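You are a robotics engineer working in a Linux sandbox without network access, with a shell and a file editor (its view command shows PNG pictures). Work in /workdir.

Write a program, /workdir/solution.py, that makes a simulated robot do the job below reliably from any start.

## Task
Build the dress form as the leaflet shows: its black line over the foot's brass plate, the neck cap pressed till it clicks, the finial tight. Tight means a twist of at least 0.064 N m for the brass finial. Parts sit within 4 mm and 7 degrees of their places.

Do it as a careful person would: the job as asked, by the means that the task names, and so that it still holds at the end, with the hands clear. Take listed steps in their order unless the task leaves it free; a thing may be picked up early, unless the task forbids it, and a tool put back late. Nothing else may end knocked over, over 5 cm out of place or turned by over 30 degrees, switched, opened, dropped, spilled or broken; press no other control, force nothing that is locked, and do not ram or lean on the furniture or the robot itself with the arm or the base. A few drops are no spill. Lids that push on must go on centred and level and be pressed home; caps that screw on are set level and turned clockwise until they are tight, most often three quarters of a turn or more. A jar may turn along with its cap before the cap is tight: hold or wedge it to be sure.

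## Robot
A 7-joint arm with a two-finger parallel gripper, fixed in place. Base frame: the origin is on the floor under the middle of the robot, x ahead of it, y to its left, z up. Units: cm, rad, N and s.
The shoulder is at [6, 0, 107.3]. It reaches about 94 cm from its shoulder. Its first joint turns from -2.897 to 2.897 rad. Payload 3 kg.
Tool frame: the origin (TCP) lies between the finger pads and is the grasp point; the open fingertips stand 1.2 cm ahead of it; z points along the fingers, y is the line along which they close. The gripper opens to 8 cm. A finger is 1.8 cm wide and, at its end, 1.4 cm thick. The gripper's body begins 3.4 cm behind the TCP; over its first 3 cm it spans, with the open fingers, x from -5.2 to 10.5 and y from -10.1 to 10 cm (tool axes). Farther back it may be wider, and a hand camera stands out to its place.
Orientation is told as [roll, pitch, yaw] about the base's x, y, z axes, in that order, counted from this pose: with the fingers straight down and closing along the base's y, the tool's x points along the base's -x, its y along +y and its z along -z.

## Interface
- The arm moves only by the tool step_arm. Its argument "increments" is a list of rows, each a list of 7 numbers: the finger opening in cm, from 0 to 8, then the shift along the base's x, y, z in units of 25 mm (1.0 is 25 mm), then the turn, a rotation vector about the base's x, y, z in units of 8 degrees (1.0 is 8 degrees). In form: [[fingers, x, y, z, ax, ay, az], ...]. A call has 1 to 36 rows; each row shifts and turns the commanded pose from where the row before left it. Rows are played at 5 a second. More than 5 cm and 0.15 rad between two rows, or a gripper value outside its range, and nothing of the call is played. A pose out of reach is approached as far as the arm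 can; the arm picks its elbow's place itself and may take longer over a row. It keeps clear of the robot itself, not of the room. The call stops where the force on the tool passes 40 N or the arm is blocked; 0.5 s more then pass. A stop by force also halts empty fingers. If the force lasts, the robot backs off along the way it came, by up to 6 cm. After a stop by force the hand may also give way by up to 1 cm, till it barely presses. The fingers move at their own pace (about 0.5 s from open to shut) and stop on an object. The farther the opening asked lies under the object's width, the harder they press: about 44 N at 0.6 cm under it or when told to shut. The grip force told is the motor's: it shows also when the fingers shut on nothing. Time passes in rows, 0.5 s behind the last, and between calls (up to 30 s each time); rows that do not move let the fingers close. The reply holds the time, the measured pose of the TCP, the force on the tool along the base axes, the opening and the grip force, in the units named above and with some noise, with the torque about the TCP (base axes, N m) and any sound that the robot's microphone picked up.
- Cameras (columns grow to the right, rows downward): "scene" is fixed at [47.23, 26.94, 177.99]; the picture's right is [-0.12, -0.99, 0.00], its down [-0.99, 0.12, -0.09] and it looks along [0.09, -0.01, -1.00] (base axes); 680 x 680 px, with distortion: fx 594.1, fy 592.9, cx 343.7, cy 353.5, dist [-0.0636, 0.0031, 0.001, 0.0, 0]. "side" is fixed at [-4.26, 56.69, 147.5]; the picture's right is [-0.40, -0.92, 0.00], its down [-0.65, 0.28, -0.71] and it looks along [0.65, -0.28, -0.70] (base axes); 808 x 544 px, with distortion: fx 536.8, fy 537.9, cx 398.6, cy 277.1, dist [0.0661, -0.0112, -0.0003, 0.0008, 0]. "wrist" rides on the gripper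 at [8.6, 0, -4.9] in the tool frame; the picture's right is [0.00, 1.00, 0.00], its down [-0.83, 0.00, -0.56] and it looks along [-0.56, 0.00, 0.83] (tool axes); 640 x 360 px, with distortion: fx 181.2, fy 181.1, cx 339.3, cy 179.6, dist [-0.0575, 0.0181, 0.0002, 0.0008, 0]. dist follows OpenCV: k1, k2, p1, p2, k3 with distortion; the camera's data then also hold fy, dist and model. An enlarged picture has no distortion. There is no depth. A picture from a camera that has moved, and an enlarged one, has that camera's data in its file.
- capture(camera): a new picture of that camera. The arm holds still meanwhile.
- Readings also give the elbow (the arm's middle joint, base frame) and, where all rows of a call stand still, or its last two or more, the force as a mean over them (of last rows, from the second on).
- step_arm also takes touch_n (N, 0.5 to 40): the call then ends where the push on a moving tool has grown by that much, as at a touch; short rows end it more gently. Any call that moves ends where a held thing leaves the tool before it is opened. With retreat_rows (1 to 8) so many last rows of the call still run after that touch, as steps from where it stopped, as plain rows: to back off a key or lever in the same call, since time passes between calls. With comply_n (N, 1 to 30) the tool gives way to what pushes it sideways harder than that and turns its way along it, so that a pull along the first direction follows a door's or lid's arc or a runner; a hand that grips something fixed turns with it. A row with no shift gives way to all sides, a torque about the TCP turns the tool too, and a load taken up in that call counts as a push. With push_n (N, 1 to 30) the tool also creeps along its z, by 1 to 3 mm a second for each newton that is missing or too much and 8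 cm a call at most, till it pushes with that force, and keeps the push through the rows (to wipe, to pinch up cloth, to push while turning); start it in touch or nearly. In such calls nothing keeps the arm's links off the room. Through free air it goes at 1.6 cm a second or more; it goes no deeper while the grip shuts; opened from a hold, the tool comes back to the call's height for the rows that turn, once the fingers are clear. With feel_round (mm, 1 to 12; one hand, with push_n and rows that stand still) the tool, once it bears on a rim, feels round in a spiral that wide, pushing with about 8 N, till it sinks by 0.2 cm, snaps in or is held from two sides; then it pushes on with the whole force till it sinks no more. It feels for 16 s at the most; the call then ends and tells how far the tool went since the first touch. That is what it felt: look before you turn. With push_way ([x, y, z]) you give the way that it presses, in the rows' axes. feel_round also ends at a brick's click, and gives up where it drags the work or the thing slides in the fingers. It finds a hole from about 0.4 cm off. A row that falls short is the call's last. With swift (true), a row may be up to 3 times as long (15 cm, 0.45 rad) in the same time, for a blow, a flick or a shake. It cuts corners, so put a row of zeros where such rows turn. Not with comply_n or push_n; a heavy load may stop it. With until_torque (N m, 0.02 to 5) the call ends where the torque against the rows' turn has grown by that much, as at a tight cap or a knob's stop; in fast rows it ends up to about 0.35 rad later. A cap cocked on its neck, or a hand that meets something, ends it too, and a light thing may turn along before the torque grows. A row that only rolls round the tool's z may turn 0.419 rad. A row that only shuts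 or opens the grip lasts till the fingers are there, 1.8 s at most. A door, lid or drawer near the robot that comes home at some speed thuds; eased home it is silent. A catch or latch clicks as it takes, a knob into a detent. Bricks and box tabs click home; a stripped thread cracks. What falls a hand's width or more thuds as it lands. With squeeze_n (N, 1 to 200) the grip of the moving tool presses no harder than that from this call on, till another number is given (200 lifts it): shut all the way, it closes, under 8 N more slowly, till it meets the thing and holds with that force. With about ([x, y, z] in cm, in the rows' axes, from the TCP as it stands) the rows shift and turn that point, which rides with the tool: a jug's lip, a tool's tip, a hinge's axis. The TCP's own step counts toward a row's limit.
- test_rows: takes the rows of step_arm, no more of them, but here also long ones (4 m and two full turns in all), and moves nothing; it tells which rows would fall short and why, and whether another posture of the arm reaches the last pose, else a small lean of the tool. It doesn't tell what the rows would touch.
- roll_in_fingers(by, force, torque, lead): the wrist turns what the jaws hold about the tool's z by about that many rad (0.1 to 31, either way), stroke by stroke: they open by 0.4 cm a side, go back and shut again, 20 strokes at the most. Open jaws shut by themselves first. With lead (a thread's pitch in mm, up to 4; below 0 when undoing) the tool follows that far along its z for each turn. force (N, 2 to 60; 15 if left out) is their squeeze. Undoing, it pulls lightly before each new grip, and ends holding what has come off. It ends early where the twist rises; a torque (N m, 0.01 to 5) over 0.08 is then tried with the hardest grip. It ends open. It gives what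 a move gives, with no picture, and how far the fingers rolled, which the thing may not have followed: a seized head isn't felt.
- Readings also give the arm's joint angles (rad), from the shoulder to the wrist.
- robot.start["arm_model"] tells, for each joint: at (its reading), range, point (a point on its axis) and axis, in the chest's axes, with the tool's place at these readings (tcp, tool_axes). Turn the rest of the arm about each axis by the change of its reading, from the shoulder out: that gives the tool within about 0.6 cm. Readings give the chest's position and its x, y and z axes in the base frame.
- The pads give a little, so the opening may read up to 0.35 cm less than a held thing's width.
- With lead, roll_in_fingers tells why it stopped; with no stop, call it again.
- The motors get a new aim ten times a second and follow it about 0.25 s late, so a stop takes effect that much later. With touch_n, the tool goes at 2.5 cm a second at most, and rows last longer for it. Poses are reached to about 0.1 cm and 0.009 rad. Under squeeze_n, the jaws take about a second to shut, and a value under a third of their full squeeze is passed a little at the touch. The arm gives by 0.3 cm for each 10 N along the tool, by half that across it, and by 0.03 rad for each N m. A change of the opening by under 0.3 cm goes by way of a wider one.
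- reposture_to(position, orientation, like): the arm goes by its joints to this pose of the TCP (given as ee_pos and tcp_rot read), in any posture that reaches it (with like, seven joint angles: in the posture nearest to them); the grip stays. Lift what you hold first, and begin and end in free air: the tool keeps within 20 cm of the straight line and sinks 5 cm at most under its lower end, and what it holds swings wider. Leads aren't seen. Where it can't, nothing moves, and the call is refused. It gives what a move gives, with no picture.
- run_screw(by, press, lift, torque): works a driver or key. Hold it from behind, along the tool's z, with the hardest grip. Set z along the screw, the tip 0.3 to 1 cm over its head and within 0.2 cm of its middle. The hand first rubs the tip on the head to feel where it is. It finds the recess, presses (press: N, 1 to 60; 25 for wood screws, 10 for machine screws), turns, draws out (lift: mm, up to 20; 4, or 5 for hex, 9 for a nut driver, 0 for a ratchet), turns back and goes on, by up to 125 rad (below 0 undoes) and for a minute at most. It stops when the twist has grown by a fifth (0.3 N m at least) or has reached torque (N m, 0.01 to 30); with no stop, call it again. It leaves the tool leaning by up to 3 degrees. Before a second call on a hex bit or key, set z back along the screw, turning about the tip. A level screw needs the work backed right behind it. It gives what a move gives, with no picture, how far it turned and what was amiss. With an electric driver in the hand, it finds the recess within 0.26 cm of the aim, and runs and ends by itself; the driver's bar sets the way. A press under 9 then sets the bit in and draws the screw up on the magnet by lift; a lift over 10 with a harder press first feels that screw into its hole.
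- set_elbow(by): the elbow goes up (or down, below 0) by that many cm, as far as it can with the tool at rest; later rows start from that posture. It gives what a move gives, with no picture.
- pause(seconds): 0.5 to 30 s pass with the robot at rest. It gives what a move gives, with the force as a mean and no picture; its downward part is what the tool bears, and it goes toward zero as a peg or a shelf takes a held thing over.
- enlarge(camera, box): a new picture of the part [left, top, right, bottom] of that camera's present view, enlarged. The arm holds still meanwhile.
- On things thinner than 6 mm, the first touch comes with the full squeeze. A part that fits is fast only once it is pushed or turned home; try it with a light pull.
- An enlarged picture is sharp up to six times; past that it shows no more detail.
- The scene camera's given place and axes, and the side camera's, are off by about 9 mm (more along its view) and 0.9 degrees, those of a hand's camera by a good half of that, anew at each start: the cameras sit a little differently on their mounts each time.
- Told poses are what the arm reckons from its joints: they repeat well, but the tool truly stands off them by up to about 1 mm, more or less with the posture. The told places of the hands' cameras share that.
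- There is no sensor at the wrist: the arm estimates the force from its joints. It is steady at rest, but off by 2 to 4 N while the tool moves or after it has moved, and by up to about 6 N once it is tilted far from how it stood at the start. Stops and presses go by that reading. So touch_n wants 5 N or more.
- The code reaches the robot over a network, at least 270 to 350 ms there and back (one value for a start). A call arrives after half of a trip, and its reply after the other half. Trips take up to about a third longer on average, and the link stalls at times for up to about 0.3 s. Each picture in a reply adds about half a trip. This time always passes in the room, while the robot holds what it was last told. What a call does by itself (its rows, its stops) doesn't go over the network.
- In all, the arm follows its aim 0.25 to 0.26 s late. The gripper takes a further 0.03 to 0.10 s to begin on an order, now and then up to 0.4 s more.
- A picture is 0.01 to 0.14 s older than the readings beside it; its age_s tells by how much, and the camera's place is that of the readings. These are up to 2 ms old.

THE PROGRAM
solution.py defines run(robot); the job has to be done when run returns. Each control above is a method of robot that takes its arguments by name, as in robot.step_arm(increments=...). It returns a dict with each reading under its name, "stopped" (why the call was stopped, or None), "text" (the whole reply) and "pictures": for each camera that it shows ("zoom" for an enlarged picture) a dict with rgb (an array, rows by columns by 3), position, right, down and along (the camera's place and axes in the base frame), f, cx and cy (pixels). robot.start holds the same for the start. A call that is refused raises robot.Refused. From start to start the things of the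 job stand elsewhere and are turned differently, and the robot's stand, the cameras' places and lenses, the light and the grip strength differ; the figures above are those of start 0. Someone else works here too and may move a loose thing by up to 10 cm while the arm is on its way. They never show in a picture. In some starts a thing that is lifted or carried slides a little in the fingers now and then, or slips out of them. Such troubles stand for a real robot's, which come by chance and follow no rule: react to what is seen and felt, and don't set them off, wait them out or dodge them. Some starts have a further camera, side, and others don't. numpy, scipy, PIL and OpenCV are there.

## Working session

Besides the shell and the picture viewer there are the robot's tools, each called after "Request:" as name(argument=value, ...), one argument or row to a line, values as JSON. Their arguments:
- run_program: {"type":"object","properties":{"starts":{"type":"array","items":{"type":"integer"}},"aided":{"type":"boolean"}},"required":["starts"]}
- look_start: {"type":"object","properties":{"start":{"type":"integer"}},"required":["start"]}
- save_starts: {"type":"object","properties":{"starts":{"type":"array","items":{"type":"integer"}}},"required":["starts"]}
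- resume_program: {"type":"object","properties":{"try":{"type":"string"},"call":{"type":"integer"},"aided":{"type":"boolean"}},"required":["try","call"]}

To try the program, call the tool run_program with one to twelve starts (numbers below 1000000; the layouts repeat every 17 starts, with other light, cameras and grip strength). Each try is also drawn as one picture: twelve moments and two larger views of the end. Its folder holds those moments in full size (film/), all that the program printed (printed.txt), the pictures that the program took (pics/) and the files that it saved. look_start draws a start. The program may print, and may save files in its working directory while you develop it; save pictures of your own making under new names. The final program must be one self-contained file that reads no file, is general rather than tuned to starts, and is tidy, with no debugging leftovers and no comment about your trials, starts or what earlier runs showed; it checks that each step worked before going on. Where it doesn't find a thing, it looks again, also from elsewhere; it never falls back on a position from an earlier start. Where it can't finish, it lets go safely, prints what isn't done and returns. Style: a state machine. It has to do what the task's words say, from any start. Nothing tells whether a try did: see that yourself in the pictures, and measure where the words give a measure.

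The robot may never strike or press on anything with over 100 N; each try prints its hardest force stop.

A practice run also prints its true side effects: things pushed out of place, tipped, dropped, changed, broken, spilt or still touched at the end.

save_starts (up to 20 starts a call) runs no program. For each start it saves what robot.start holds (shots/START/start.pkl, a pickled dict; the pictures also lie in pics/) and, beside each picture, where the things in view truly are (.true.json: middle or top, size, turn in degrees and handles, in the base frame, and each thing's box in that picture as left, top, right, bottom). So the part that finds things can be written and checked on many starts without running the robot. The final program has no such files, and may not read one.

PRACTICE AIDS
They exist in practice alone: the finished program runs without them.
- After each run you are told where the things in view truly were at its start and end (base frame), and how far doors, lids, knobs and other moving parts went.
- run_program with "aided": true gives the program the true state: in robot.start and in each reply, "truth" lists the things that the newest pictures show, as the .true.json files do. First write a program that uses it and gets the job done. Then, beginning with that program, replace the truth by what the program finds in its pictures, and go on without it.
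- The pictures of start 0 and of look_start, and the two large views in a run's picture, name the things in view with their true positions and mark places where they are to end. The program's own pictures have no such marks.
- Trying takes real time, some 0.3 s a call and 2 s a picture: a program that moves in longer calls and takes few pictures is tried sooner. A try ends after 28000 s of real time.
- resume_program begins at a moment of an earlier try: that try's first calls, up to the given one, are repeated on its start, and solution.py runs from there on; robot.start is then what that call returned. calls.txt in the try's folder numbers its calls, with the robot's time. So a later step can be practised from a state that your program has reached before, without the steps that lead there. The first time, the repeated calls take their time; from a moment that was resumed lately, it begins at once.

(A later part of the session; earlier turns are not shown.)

```bash
cd /workdir && cat src/d_fit.py src/e_find.py
```

```text
# ---------------------------------------------------------------- fitting shapes to pictures

class View:
    """An undistorted picture with its camera: x to the right, y down, z along the view."""
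    FAINT = 0.016

    def __init__(self, picture, camera=None, tool=None):
        self.rgb = picture["rgb"]
        self.f, self.centre = picture["f"], np.array([picture["cx"], picture["cy"]])
        self.size = np.array(self.rgb.shape[1::-1])
        self.camera, self.tool = told_camera(picture) if camera is None else camera, tool
        self.covers = []
        logs = np.log(cv2.GaussianBlur(self.rgb.astype(np.float32), (0, 0), 0.8) + 25)
        self.tones = logs @ np.float32([[1 / 3, 1.5, 0.75], [1 / 3, -1.5, 0.75], [1 / 3, 0, -1.5]])

    @property
    def eye(self):
        return self.camera[:3, 3]

    def project(self, points):
        local = (np.asarray(points, float) - self.eye) @ self.camera[:3, :3]
        return self.centre + self.f * local[..., :2] / np.maximum(local[..., 2:], 1e-3)

    def ground(self, pixels, height):
        """Where the rays of these pixels meet a level plane."""
        local = (np.asarray(pixels, float) - self.centre) / self.f
        rays = np.concatenate([local, np.ones_like(local[..., :1])], axis=-1) @ self.camera[:3, :3].T
        return self.eye + rays * (height - self.eye[2]) / np.minimum(rays[..., 2:], -1e-3)

    def shows(self, pixels, margin=3):
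        return np.all((pixels > margin) & (pixels < self.size - 1 - margin), axis=-1)

    def scale(self, point):
        """Pixels to the cm at this point."""
        return self.f / max((point - self.eye) @ self.camera[:3, 2], 1.0)

    def sample(self, image, pixels):
        pixels = np.asarray(pixels, np.float32)
        return cv2.remap(image, pixels[..., 0], pixels[..., 1], cv2.INTER_LINEAR, borderMode=cv2.BORDER_REPLICATE)

    def hidden(self, points, shape, frame):
        result = np.zeros(len(points), bool)
        for cover, place in [(shape, frame)] + self.covers:
            back = inverse(place)
            result |= cover.hides(apply(back, points), apply(back, self.eye))
        return result

    def outline(self, shape, frame, spacing=5.0):
        """The shape's visible edges, evenly spaced: points, pixels and the edges' normals in the picture.

        Also gives their share in all the edges that face the camera.
        """
        points, normals = shape.outline(apply(inverse(frame), self.eye))
        points, normals = apply(frame, points), normals @ frame[:3, :3].T
        pixels, across = self.project(points), unit(normals @ self.camera[:3, :2])
        cells = np.floor(pixels / spacing) @ [4, 40960] + np.round(np.arctan2(*across.T) * 4 / np.pi) % 4
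        spaced = np.unique(cells, return_index=True)[1]
        keep = spaced[self.shows(pixels[spaced])]
        keep = keep[~self.hidden(points[keep], shape, frame)]
        return points[keep], pixels[keep], across[keep], len(keep) / max(len(spaced), 1)

    def edges_near(self, pixels, across, width):
        """Edges met along the normals: their distances in pixels and strengths from 0 to 1, a row a point.

        Sharp edges count more than the soft ones of shadows.
        """
        reach = int(2.5 * width) + 5
        steps = np.arange(-reach, reach + 1.0)
        line = pixels[:, None] + steps[:, None] * across[:, None]
        side = 1.5 * across[:, None, ::-1] * [1, -1]
        left, middle, right = (self.sample(self.tones, line + k * side) for k in (-1, 0, 1))
        mean = (left + middle + right) / 3
        change = (mean[:, 2:] - mean[:, :-2]) / 2
        slope = np.linalg.norm(change, axis=-1)
        slanting = np.linalg.norm((right - left)[:, 4:-4], axis=-1) / 3
        before, here, after = slope[:, 2:-4], slope[:, 3:-3], slope[:, 4:-2]
        peak = (here >= before) & (here > after) & (here > 2 * slanting)
        fraction = 0.5 * (before - after) / np.minimum(before - 2 * here + after, -1e-9)
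        flanks = ((change[:, :-6] + change[:, 6:]) * change[:, 3:-3]).sum(axis=-1) / (2 * here + 1e-9)
        sharp = np.maximum(here - np.maximum(flanks, 0), 0)
        strength = sharp ** 2 / (sharp ** 2 + self.FAINT ** 2)
        return steps[4:-4] + np.where(peak, fraction, 0), np.where(peak, strength, 0)

    def motion(self, points, across, centre):
        """How far the edges move along their normals, in pixels, for each part of a twist about centre."""
        local = (points - self.eye) @ self.camera[:3, :3]
        depth = local[:, 2:]
        slopes = np.hstack([across, -(across * local[:, :2]).sum(axis=1, keepdims=True) / depth]) * self.f / depth
        slopes = slopes @ self.camera[:3, :3].T
        return np.hstack([slopes, np.cross(points - centre, slopes)])


def told_camera(picture):
    axes = np.column_stack([picture["right"], picture["down"], picture["along"]])
    return pose(picture["position"], Rotation.from_matrix(axes).as_matrix())


def match(distances, strengths, predicted, width):
    """For each point the likeliest of its edges: the distance to it and a weight."""
    likely = strengths * np.exp(-0.5 * ((distances - predicted[:, None]) / np.reshape(width, (-1, 1))) ** 2)
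    rows, best = np.arange(len(likely)), likely.argmax(axis=1)
    return distances[rows, best], likely[rows, best]


def support(shape, frame, views, tolerance=0.05, due=0.35):
    """How well each view's edges bear out this pose, from 0 to 1; less if less than the due share of it is in sight."""
    result = []
    for view in views:
        _, pixels, across, share = view.outline(shape, frame)
        width = max(tolerance * view.scale(frame[:3, 3]), 1.2)
        result.append(match(*view.edges_near(pixels, across, width), np.zeros(len(pixels)), width)[1].mean()
                      * min(share / due, 1) if len(pixels) >= 12 else 0.0)
    return np.array(result)


def narrowing_widths(view, frame, error):
    """Search widths in pixels, from one that spans this error down to the finest."""
    scale = view.scale(frame[:3, 3])
    widest, finest = max(error * scale, 2.0), max(0.03 * scale, 1.2)
    return [*np.geomspace(widest, finest, int(np.log2(widest / finest)) + 2), finest]


def fit(shape, frame, views, slack, error, pivot=None):
    """Moves the shape, from a pose that is off by about error, till its edges meet those in the views.

    slack tells how far it may move: three lengths and three angles along and about the axes of the pivot,
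    which by default are the shape's own, through its middle.
    """
    back = inverse(frame)
    pivot = frame @ pose(shape.middle) if pivot is None else pivot
    axes = np.kron(np.eye(2), pivot[:3, :3])
    stiffness = axes @ np.diag(np.asarray(slack, float) ** -2) @ axes.T
    for width in narrowing_widths(views[0], frame, error):
        centre = apply(frame @ back, pivot[:3, 3])
        found = []
        for view in views:
            points, pixels, across, _ = view.outline(shape, frame)
            if len(points):
                found.append((view.motion(points, across, centre), *view.edges_near(pixels, across, width)))
        if not found:
            break
        motion, distances, strengths = (np.concatenate(column) for column in zip(*found))
        strayed = np.concatenate([centre - pivot[:3, 3], turn_vector((frame @ back)[:3, :3])])
        twist = np.zeros(6)
        for narrowing in (1.0, 0.85, 0.7, 0.6):
            wanted, weight = match(distances, strengths, motion @ twist, width * narrowing)
            weighted = motion.T * weight / (4 * width ** 2)
            twist = np.linalg.solve(weighted @ motion + stiffness, weighted @ wanted - stiffness @ strayed)
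        frame = twisted(frame, twist, centre)
    return frame


def calibrate(shape, frame, views, told, mount):
    """Fits a level thing on the table together with the wrist camera's mount, which lies near the told one."""
    stiffness = np.array([3, 3, 0.05, 0.002, 0.002, 1] + [0.6] * 3 + [0.012] * 3) ** -2.0
    for width in narrowing_widths(views[-1], frame, 0.8) + [1.5] * 2:
        error = inverse(told) @ mount
        strayed = np.r_[0, 0, frame[2, 3] - TABLE, np.cross(EZ, frame[:3, 2]), error[:3, 3], turn_vector(error[:3, :3])]
        matrix, wanted = np.diag(stiffness), -stiffness * strayed
        for view in views:
            points, pixels, across, _ = view.outline(shape, frame)
            distances, weight = match(*view.edges_near(pixels, across, width), np.zeros(len(points)), width)
            motion = np.hstack([view.motion(points, across, frame[:3, 3]),
                                -view.motion(points, across, view.eye) @ np.kron(np.eye(2), view.camera[:3, :3])])
            weighted = motion.T * weight / (4 * width ** 2)
            matrix, wanted = matrix + weighted @ motion, wanted + weighted @ distances
        change = np.linalg.solve(matrix, wanted)
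        frame, mount = twisted(frame, change[:6], frame[:3, 3]), mount @ pose(change[6:9], turn(change[9:]))
        for view in views:
            view.camera = view.tool @ mount
    return frame, mount

# ---------------------------------------------------------------- finding things

CONVINCING, PLAUSIBLE = 0.68, 0.45


def edge_field(view, middle, half, zoom):
    """The edges in a square of the picture, resized: complex numbers of their strength and doubled direction."""
    shrunk = cv2.GaussianBlur(view.tones, (0, 0), 0.4 / zoom) if zoom < 0.7 else view.tones
    matrix = np.hstack([zoom * np.eye(2), (half - zoom * middle)[:, None]])
    tones = cv2.warpAffine(shrunk, matrix, (2 * half + 1, 2 * half + 1), borderMode=cv2.BORDER_REPLICATE)
    slopes = (cv2.Sobel(tones, cv2.CV_32F, 1, 0) + 1j * cv2.Sobel(tones, cv2.CV_32F, 0, 1)) / 8
    doubled = (slopes ** 2).sum(axis=-1)
    size, angle = np.sqrt(np.abs(doubled)), np.angle(doubled) / 2
    rows, columns = np.indices(size.shape, np.float32)
    beside = [cv2.remap(size, columns + k * np.cos(angle), rows + k * np.sin(angle), cv2.INTER_LINEAR) for k in (-1, 1, -3, 3)]
    sharp = np.maximum(size - np.minimum(*beside[2:]), 0) * (size >= np.maximum(*beside[:2]))
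    field = doubled / (size ** 2 + 1e-12) * sharp ** 2 / (sharp ** 2 + View.FAINT ** 2)
    return cv2.GaussianBlur(np.dstack([field.real, field.imag]).astype(np.float32), (0, 0), 1.3) * 3.2


def slide(shape, frames, view, reach):
    """Shifts each pose level, by up to reach, to where its outline best meets the picture's edges.

    Gives the scores and the shifted poses, the best first.
    """
    middles = [apply(frame, shape.middle) for frame in frames]
    centre = np.mean(middles, axis=0)
    zoom = min((20 + 4 * shape.radius) / (shape.radius * view.scale(centre)), 1.0)
    steps = int(reach * view.scale(centre) * zoom) + 1
    half = int(1.5 * shape.radius * view.scale(centre) * zoom) + steps + 4
    field = edge_field(view, view.project(centre), half, zoom)
    windows = np.lib.stride_tricks.sliding_window_view(field, (2 * steps + 1,) * 2, (0, 1))
    result = []
    for frame, middle in zip(frames, middles):
        _, pixels, across, _ = view.outline(shape, frame, 3 / zoom)
        at = np.clip(np.round((pixels - view.project(centre)) * zoom).astype(int) + half - steps, 0, len(windows) - 1)
        doubled = np.float32([across[:, 0] ** 2 - across[:, 1] ** 2, 2 * across[:, 0] * across[:, 1]]).T
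        scores = np.tensordot(doubled, windows[at[:, 1], at[:, 0]], 2) / (len(at) + 10)
        row, column = np.unravel_index(scores.argmax(), scores.shape)
        place = view.ground(view.project(middle) + (np.array([column, row]) - steps) / zoom, middle[2])
        result.append((scores.max(), shifted(frame, place - middle)))
    return sorted(result, key=lambda item: -item[0])


def leanings(thing, frame):
    """The pose leant to all sides, as on the edge of a board."""
    middle = apply(frame, thing.shape.middle)
    angles = (11 * DEG,) if thing.shape.radius > 2 else (14 * DEG, 28 * DEG)
    return [twisted(frame, np.r_[0, 0, 0, angle * heading(way)], middle) for angle in angles for way in np.arange(8) * np.pi / 4]


def settle_on(thing, frames, views, reach):
    """The best fit that grows from these guesses, with its support."""
    best = [frame for _, frame in slide(thing.shape, frames, views[0], reach)[:3]]
    leant = slide(thing.shape, [lean for frame in best[:2] for lean in leanings(thing, frame)], views[0], 0.8)
    fits = [fit(thing.shape, frame, views, [0.5, 0.5, 0.5, 0.1, 0.1, 0.2], 0.3) for frame in best + [f for _, f in leant[:3]]]
    return max(((support(thing.shape, frame, views).mean(), frame) for frame in fits), key=lambda item: item[0])


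class Overview:
    """Enlarged pictures of one camera, joined into a view straight down on the table around middle."""
    PER_CM, COARSE = 14, 0.5

    def __init__(self, pictures, middle, reach, camera):
        size, eye = 2 * self.PER_CM * reach, camera[:3, 3]
        down = pose(eye, np.column_stack([-EY, -EX, -EZ]))
        f = self.PER_CM * (eye[2] - TABLE)
        cx, cy = size / 2 - self.PER_CM * (middle - eye) @ down[:3, :2]
        rays = camera[:3, :3].T @ down[:3, :3] @ np.linalg.inv([[f, 0, cx], [0, f, cy], [0, 0, 1]])
        total = np.zeros((size, size, 4), np.float32)
        for picture in pictures:
            rows, columns = picture["rgb"].shape[:2]
            weight = np.outer(np.hanning(rows), np.hanning(columns)).astype(np.float32)[..., None]
            lens = np.array([[picture["f"], 0, picture["cx"]], [0, picture["f"], picture["cy"]], [0, 0, 1]])
            total += cv2.warpPerspective(np.dstack([picture["rgb"] * weight, weight]), lens @ rays, (size, size),
                                         flags=cv2.INTER_LINEAR | cv2.WARP_INVERSE_MAP)
        rgb = (total[..., :3] / np.maximum(total[..., 3:], 1e-12)).astype(np.uint8)
        self.view = View({"rgb": rgb, "f": f, "cx": cx, "cy": cy}, down)
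        half = int(size * self.COARSE / 2)
        self.field = cv2.split(edge_field(self.view, np.full(2, size / 2), half, self.COARSE))
        tones = cv2.resize(self.view.tones, self.field[0].shape, interpolation=cv2.INTER_AREA)
        inner = tones[half // 3:-half // 3:4, half // 3:-half // 3:4].reshape(-1, 3)
        wood = (inner[:, 2] > 0.25) & (inner[:, 1] < 0.5)
        self.table = np.median(inner[wood] if wood.any() else inner, axis=0)
        self.tones = tones - self.table
        self.unclaimed, self.on_boards = np.ones_like(self.field[0]), np.zeros_like(self.field[0])

    def likeness(self, thing, tones):
        spread = np.float32([0.3, 0.07, 0.1]) + 0.15 * np.abs(thing.colour)
        return 1 / (1 + (((tones - thing.colour) / spread) ** 2).sum(axis=-1) / 2)

    def tint(self, thing, frame):
        """How well the colour where the thing would be matches the thing's."""
        points = apply(frame, thing.shape.middle + 0.8 * (thing.shape.cloud - thing.shape.middle))
        tones = self.view.sample(self.view.tones, self.view.project(points)[None])[0]
        return self.likeness(thing, np.median(tones, axis=0) - self.table)

    def paint(self, mask, shape, frame, value):
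        pixels = self.view.project(apply(frame, shape.cloud)) * self.COARSE
        cv2.fillConvexPoly(mask, cv2.convexHull(pixels.astype(np.int32)), value)

    def cross_out(self, shape, frame):
        """Nothing else is sought where this shape shows."""
        self.paint(self.unclaimed, shape, frame, 0)

    def shows(self, thing, frame):
        return settle_on(thing, [frame], [self.view], 1.0)[0] > (PLAUSIBLE + CONVINCING) / 2

    def outlined(self, thing, rot):
        """For each place, how well its edges meet the thing's outline from straight above, at the best yaw."""
        shape = HOLDER.shape if thing is POST_IN_HOLDER else thing.shape
        half = int(1.3 * shape.radius * self.PER_CM * self.COARSE) + 3
        _, pixels, across, _ = self.view.outline(shape, thing.resting(rot, self.view.eye, TABLE), 2 / self.COARSE)
        offsets, across = (pixels - self.view.centre) * self.COARSE @ [1, 1j], across @ [1, 1j]
        score = 0
        for spin in np.exp(1j * thing.yaws(rot)):
            kernel = np.zeros((2 * half + 1,) * 2, complex)
            at = np.round(offsets * spin) + half * (1 + 1j)
            np.add.at(kernel, (at.imag.astype(int), at.real.astype(int)), (across * spin) ** 2 / len(at))
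            score = np.maximum(score, cv2.filter2D(self.field[0], -1, kernel.real) + cv2.filter2D(self.field[1], -1, kernel.imag))
        return score

    def spots(self, thing, orientations, count):
        """Pixels with much of the thing's colour within an outline like its own, the likeliest first."""
        width = thing.shape.width * self.PER_CM * self.COARSE
        coloured = cv2.blur(self.likeness(thing, self.tones), (int(0.8 * width) | 1,) * 2)
        score = np.max([self.outlined(thing, rot) for rot in orientations], axis=0) * np.sqrt(coloured) * self.unclaimed
        if thing is POST_IN_HOLDER:
            score *= cv2.erode(self.on_boards, np.ones((int(width),) * 2)) + 0.2
        for _ in range(count):
            peak = cv2.minMaxLoc(score)[3]
            cv2.circle(score, peak, int(width / 2 + 1.5 * self.PER_CM * self.COARSE), 0, -1)
            yield np.array(peak) / self.COARSE

    def guesses(self, thing, orientations, count):
        """Poses of the thing in these orientations, with their scores, up to the first convincing one."""
        levels = [thing.resting(rot, (0, 0), TABLE + BOARD_TOP / 2) for rot in orientations]
        for pixel in self.spots(thing, orientations, count):
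            spot = self.view.ground(pixel, TABLE + thing.shape.width / 2)
            frames = [upright([spot[0], spot[1], 0], yaw) @ level for level in levels for yaw in thing.yaws(level)]
            score, frame = settle_on(thing, frames, [self.view], 3.0)
            score *= self.tint(thing, frame) ** 0.1 * (0.85 if is_down(frame) else 1)
            yield score, thing, frame
            if score > CONVINCING:
                return

    def locate(self, things):
        """The poses of those of the things that show, sought upright first; no two get the same place."""
        guesses, found = [], {}
        for lying, count, enough in ((False, 5, CONVINCING), (False, 14, CONVINCING), (True, 5, PLAUSIBLE)):
            for thing in things:
                if thing not in found and (thing.lying() or not lying):
                    guesses += self.guesses(thing, thing.lying() if lying else [np.eye(3)], count)
            for score, thing, frame in sorted(guesses, key=lambda guess: -guess[0]):
                pixel = np.clip(self.view.project(apply(frame, thing.shape.middle)) * self.COARSE, 0, len(self.tones) - 1)
                if score > enough and thing not in found and self.unclaimed[int(pixel[1]), int(pixel[0])]:
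                    found[thing] = frame
                    self.cross_out(thing.shape, frame)
        return found

    def boards(self):
        found = {}
        for board, pixel in zip(BOARDS, self.spots(BOARDS[0], [np.eye(3)], len(BOARDS))):
            frames = [upright(self.view.ground(pixel, TABLE), yaw) for yaw in board.yaws(np.eye(3))]
            frame = slide(board.shape, frames, self.view, 3.0)[0][1]
            frame = fit(board.shape, frame, [self.view], [2, 2, 0.01, 0.001, 0.001, 0.1], 0.6)
            if support(board.shape, frame, [self.view], 0.2)[0] > 0.4:
                self.paint(self.on_boards, board.shape, frame, 1)
                found[board] = frame
        return found

    def leaflet(self):
        """The leaflet covers what is white and near print; it faces the robot, more or less."""
        span = int(7 * self.PER_CM * self.COARSE)
        white = (self.tones[..., 0] > -0.25) & (self.tones[..., 2] < -0.2)
        ink = np.hypot(*self.field) * (cv2.blur(np.float32(white), (span // 2,) * 2) > 0.5)
        printed = cv2.blur(np.float32(white), (span // 4,) * 2) * np.minimum(cv2.blur(ink, (span, span)) / 0.14, 1) ** 2
        printed = np.pad(printed[1:-1, 1:-1], 1)
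        peak = cv2.minMaxLoc(cv2.blur(ink * printed, (5 * span,) * 2, borderType=cv2.BORDER_CONSTANT))[3]
        spot = self.view.ground(np.array(peak) / self.COARSE, TABLE + 12)
        face = np.array([(x, 0, z) for x in np.arange(-25, 26, 2.5) for z in np.arange(-18.75, 19, 2.5)])
        weights = np.where(LEAFLET.shape.solids[0].contains(face, -0.01), 1.0, -1.0)
        shifts = np.array([(x, y, 0) for x in range(-20, 21, 2) for y in range(-20, 21, 2)])
        guesses = []
        for yaw in azimuth_of(spot) + np.arange(-135, -44, 3) * DEG:
            frame = LEAFLET.resting(turn(yaw * EZ) @ LEAFLET_LEAN, spot, TABLE)
            scores = self.view.sample(printed, self.view.project(apply(frame, face) + shifts[:, None]) * self.COARSE) @ weights
            guesses.append((scores.max(), shifted(frame, shifts[scores.argmax()])))
        frames = [frame for _, frame in sorted(guesses, key=lambda guess: -guess[0])[:10]]
        frame = fit(LEAFLET.shape, slide(LEAFLET.shape, frames, self.view, 5)[0][1], [self.view], [1, 1, 1, 0.02, 0.02, 0.02], 0.6)
        return {LEAFLET: frame} if support(LEAFLET.shape, frame, [self.view], 0.3)[0] > CONVINCING else {}


def line_shows(thing, frame, view):
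    """From 1 where a section's black line shows where this pose puts it, to -1 where it should and does not."""
    heights = np.linspace(0.3, thing.line[-1, 2] - 0.3, 16)
    points = apply(frame, np.column_stack([0 * heights, np.interp(heights, thing.line[:, 2], thing.line[:, 1]), heights]))
    facing = unit(view.eye - points) @ -frame[:3, 1] > 0.2
    shown = facing & view.shows(view.project(points)) & ~view.hidden(points, thing.shape, frame)
    if shown.sum() < 4:
        return 0.0
    across = points[shown, None] + np.linspace(-0.6, 0.6, 25)[:, None] * frame[:3, 0]
    profile = np.median(view.sample(view.tones, view.project(across))[..., 0], axis=0)
    darkness = min(profile[:6].max(), profile[-6:].max()) - np.convolve(profile, np.ones(3) / 3, "same")[8:17].min()
    return np.clip((darkness - 0.27) / 0.15, -1, 1)


def rightway(thing, frame, views):
    """A section's pose, or the same turned front to back, as its black line tells; and how clearly it tells."""
    other = twisted(frame, np.r_[0, 0, 0, np.pi * frame[:3, 2]], apply(frame, (thing.shape.low + thing.shape.high) / 2))
    frames = [frame, fit(thing.shape, other, views, [0.5, 0.5, 0.3, 0.05, 0.05, 0.1], 0.3)]
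    merits = [sum(line_shows(thing, f, view) for view in views) + 3 * support(thing.shape, f, views).mean() for f in frames]
    return frames[int(np.argmax(merits))], abs(merits[0] - merits[1])


def recognise(thing, rough, views, reach):
    """The thing's pose in close views, within reach of a rough one, with its support."""
    middle = apply(rough, thing.shape.middle)
    frames = [twisted(rough, np.r_[0, 0, 0, spin * rough[:3, 2]], middle) for spin in thing.yaws(np.eye(3))]
    results = [settle_on(thing, frames, views, reach)]
    if middle[2] < TABLE + 6 and (results[0][0] < CONVINCING or is_down(results[0][1])):
        for rot, height in itertools.product([np.eye(3)] + thing.lying(), (TABLE, TABLE + BOARD_TOP)):
            frames = [thing.resting(turn(yaw * EZ) @ rot, middle, height) for yaw in thing.yaws(rot)]
            results.append(settle_on(thing, frames, views, reach))
    return max(results, key=lambda item: item[0] - 0.04 * is_down(item[1]))


def in_hand(thing, expected, view):
    """A held thing's pose in the tool's frame, with its support. It can only have slid between the pads."""
    def refined(frame, error):
        frame = fit(thing.shape, frame, [view], [0.15, 0.03, 0.2, 0.012, 0.04, 0.03], error, view.tool)
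        return support(thing.shape, frame, [view])[0], inverse(view.tool) @ frame

    results = [refined(view.tool @ expected, 0.15)]
    if results[0][0] < CONVINCING:
        frames = [view.tool @ pose((x, 0, z), turn(pitch * DEG * EY)) @ expected for x, z, pitch in itertools.product(
            (-0.5, 0, 0.5), (-0.4, 0, 0.4, 0.8, 1.2), (-36, -27, -18, -9, 0, 9, 18, 27, 36))]
        frames.sort(key=lambda frame: -support(thing.shape, frame, [view], 0.15)[0])
        results += [(score - 0.03, held) for score, held in (refined(frame, 0.25) for frame in frames[:5])]
    return max(results, key=lambda item: item[0])


def plate_side(frame, views):
    """The foot's yaw that puts its brass plate where the views show most brass."""
    yaws = np.arange(0, 360, 2) * DEG
    face = [(x, y, z) for x in np.linspace(-1.4, 1.4, 9) for y, z in ((-3.55, 1.6), (-3.55, 2.05), (-3.45, 2.21))]
    points = np.array([apply(upright(frame[:3, 3], yaw), face) for yaw in yaws])
    brass = []
    for view in views:
        facing = unit(view.eye - frame[:3, 3]) @ np.array([heading(yaw - 90 * DEG) for yaw in yaws]).T > -0.1
        top = view.sample(view.tones, view.project(apply(frame, [[(x, y, 2.36) for x in (-2, 2) for y in (-2, 2)]])))
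        yellow = view.sample(view.tones, view.project(points))[..., 2] - np.median(top[..., 2])
        brass.append(facing * yellow.clip(0, 0.6).mean(axis=1))
    return yaws[np.sum(brass, axis=0).argmax()]


def turned_in_form(part, places, views):
    """The pose of a part in the finished form, which may have turned about the form's axis."""
    covers = [view.covers for view in views]
    for view in views:
        view.covers = view.covers + [(other.shape, places[other]) for other in PARTS if other is not part]
    frames = [places[part] @ upright((0, 0, 0), spin * DEG) for spin in range(-28, 29, 2)]
    frame = max(frames, key=lambda frame: support(part.shape, frame, views, 0.1, due=0.01).mean())
    frame = fit(part.shape, frame, views, [0.1, 0.1, 0.03, 0.005, 0.005, 0.1], 0.15)
    for view, before in zip(views, covers):
        view.covers = before
    return frame
```

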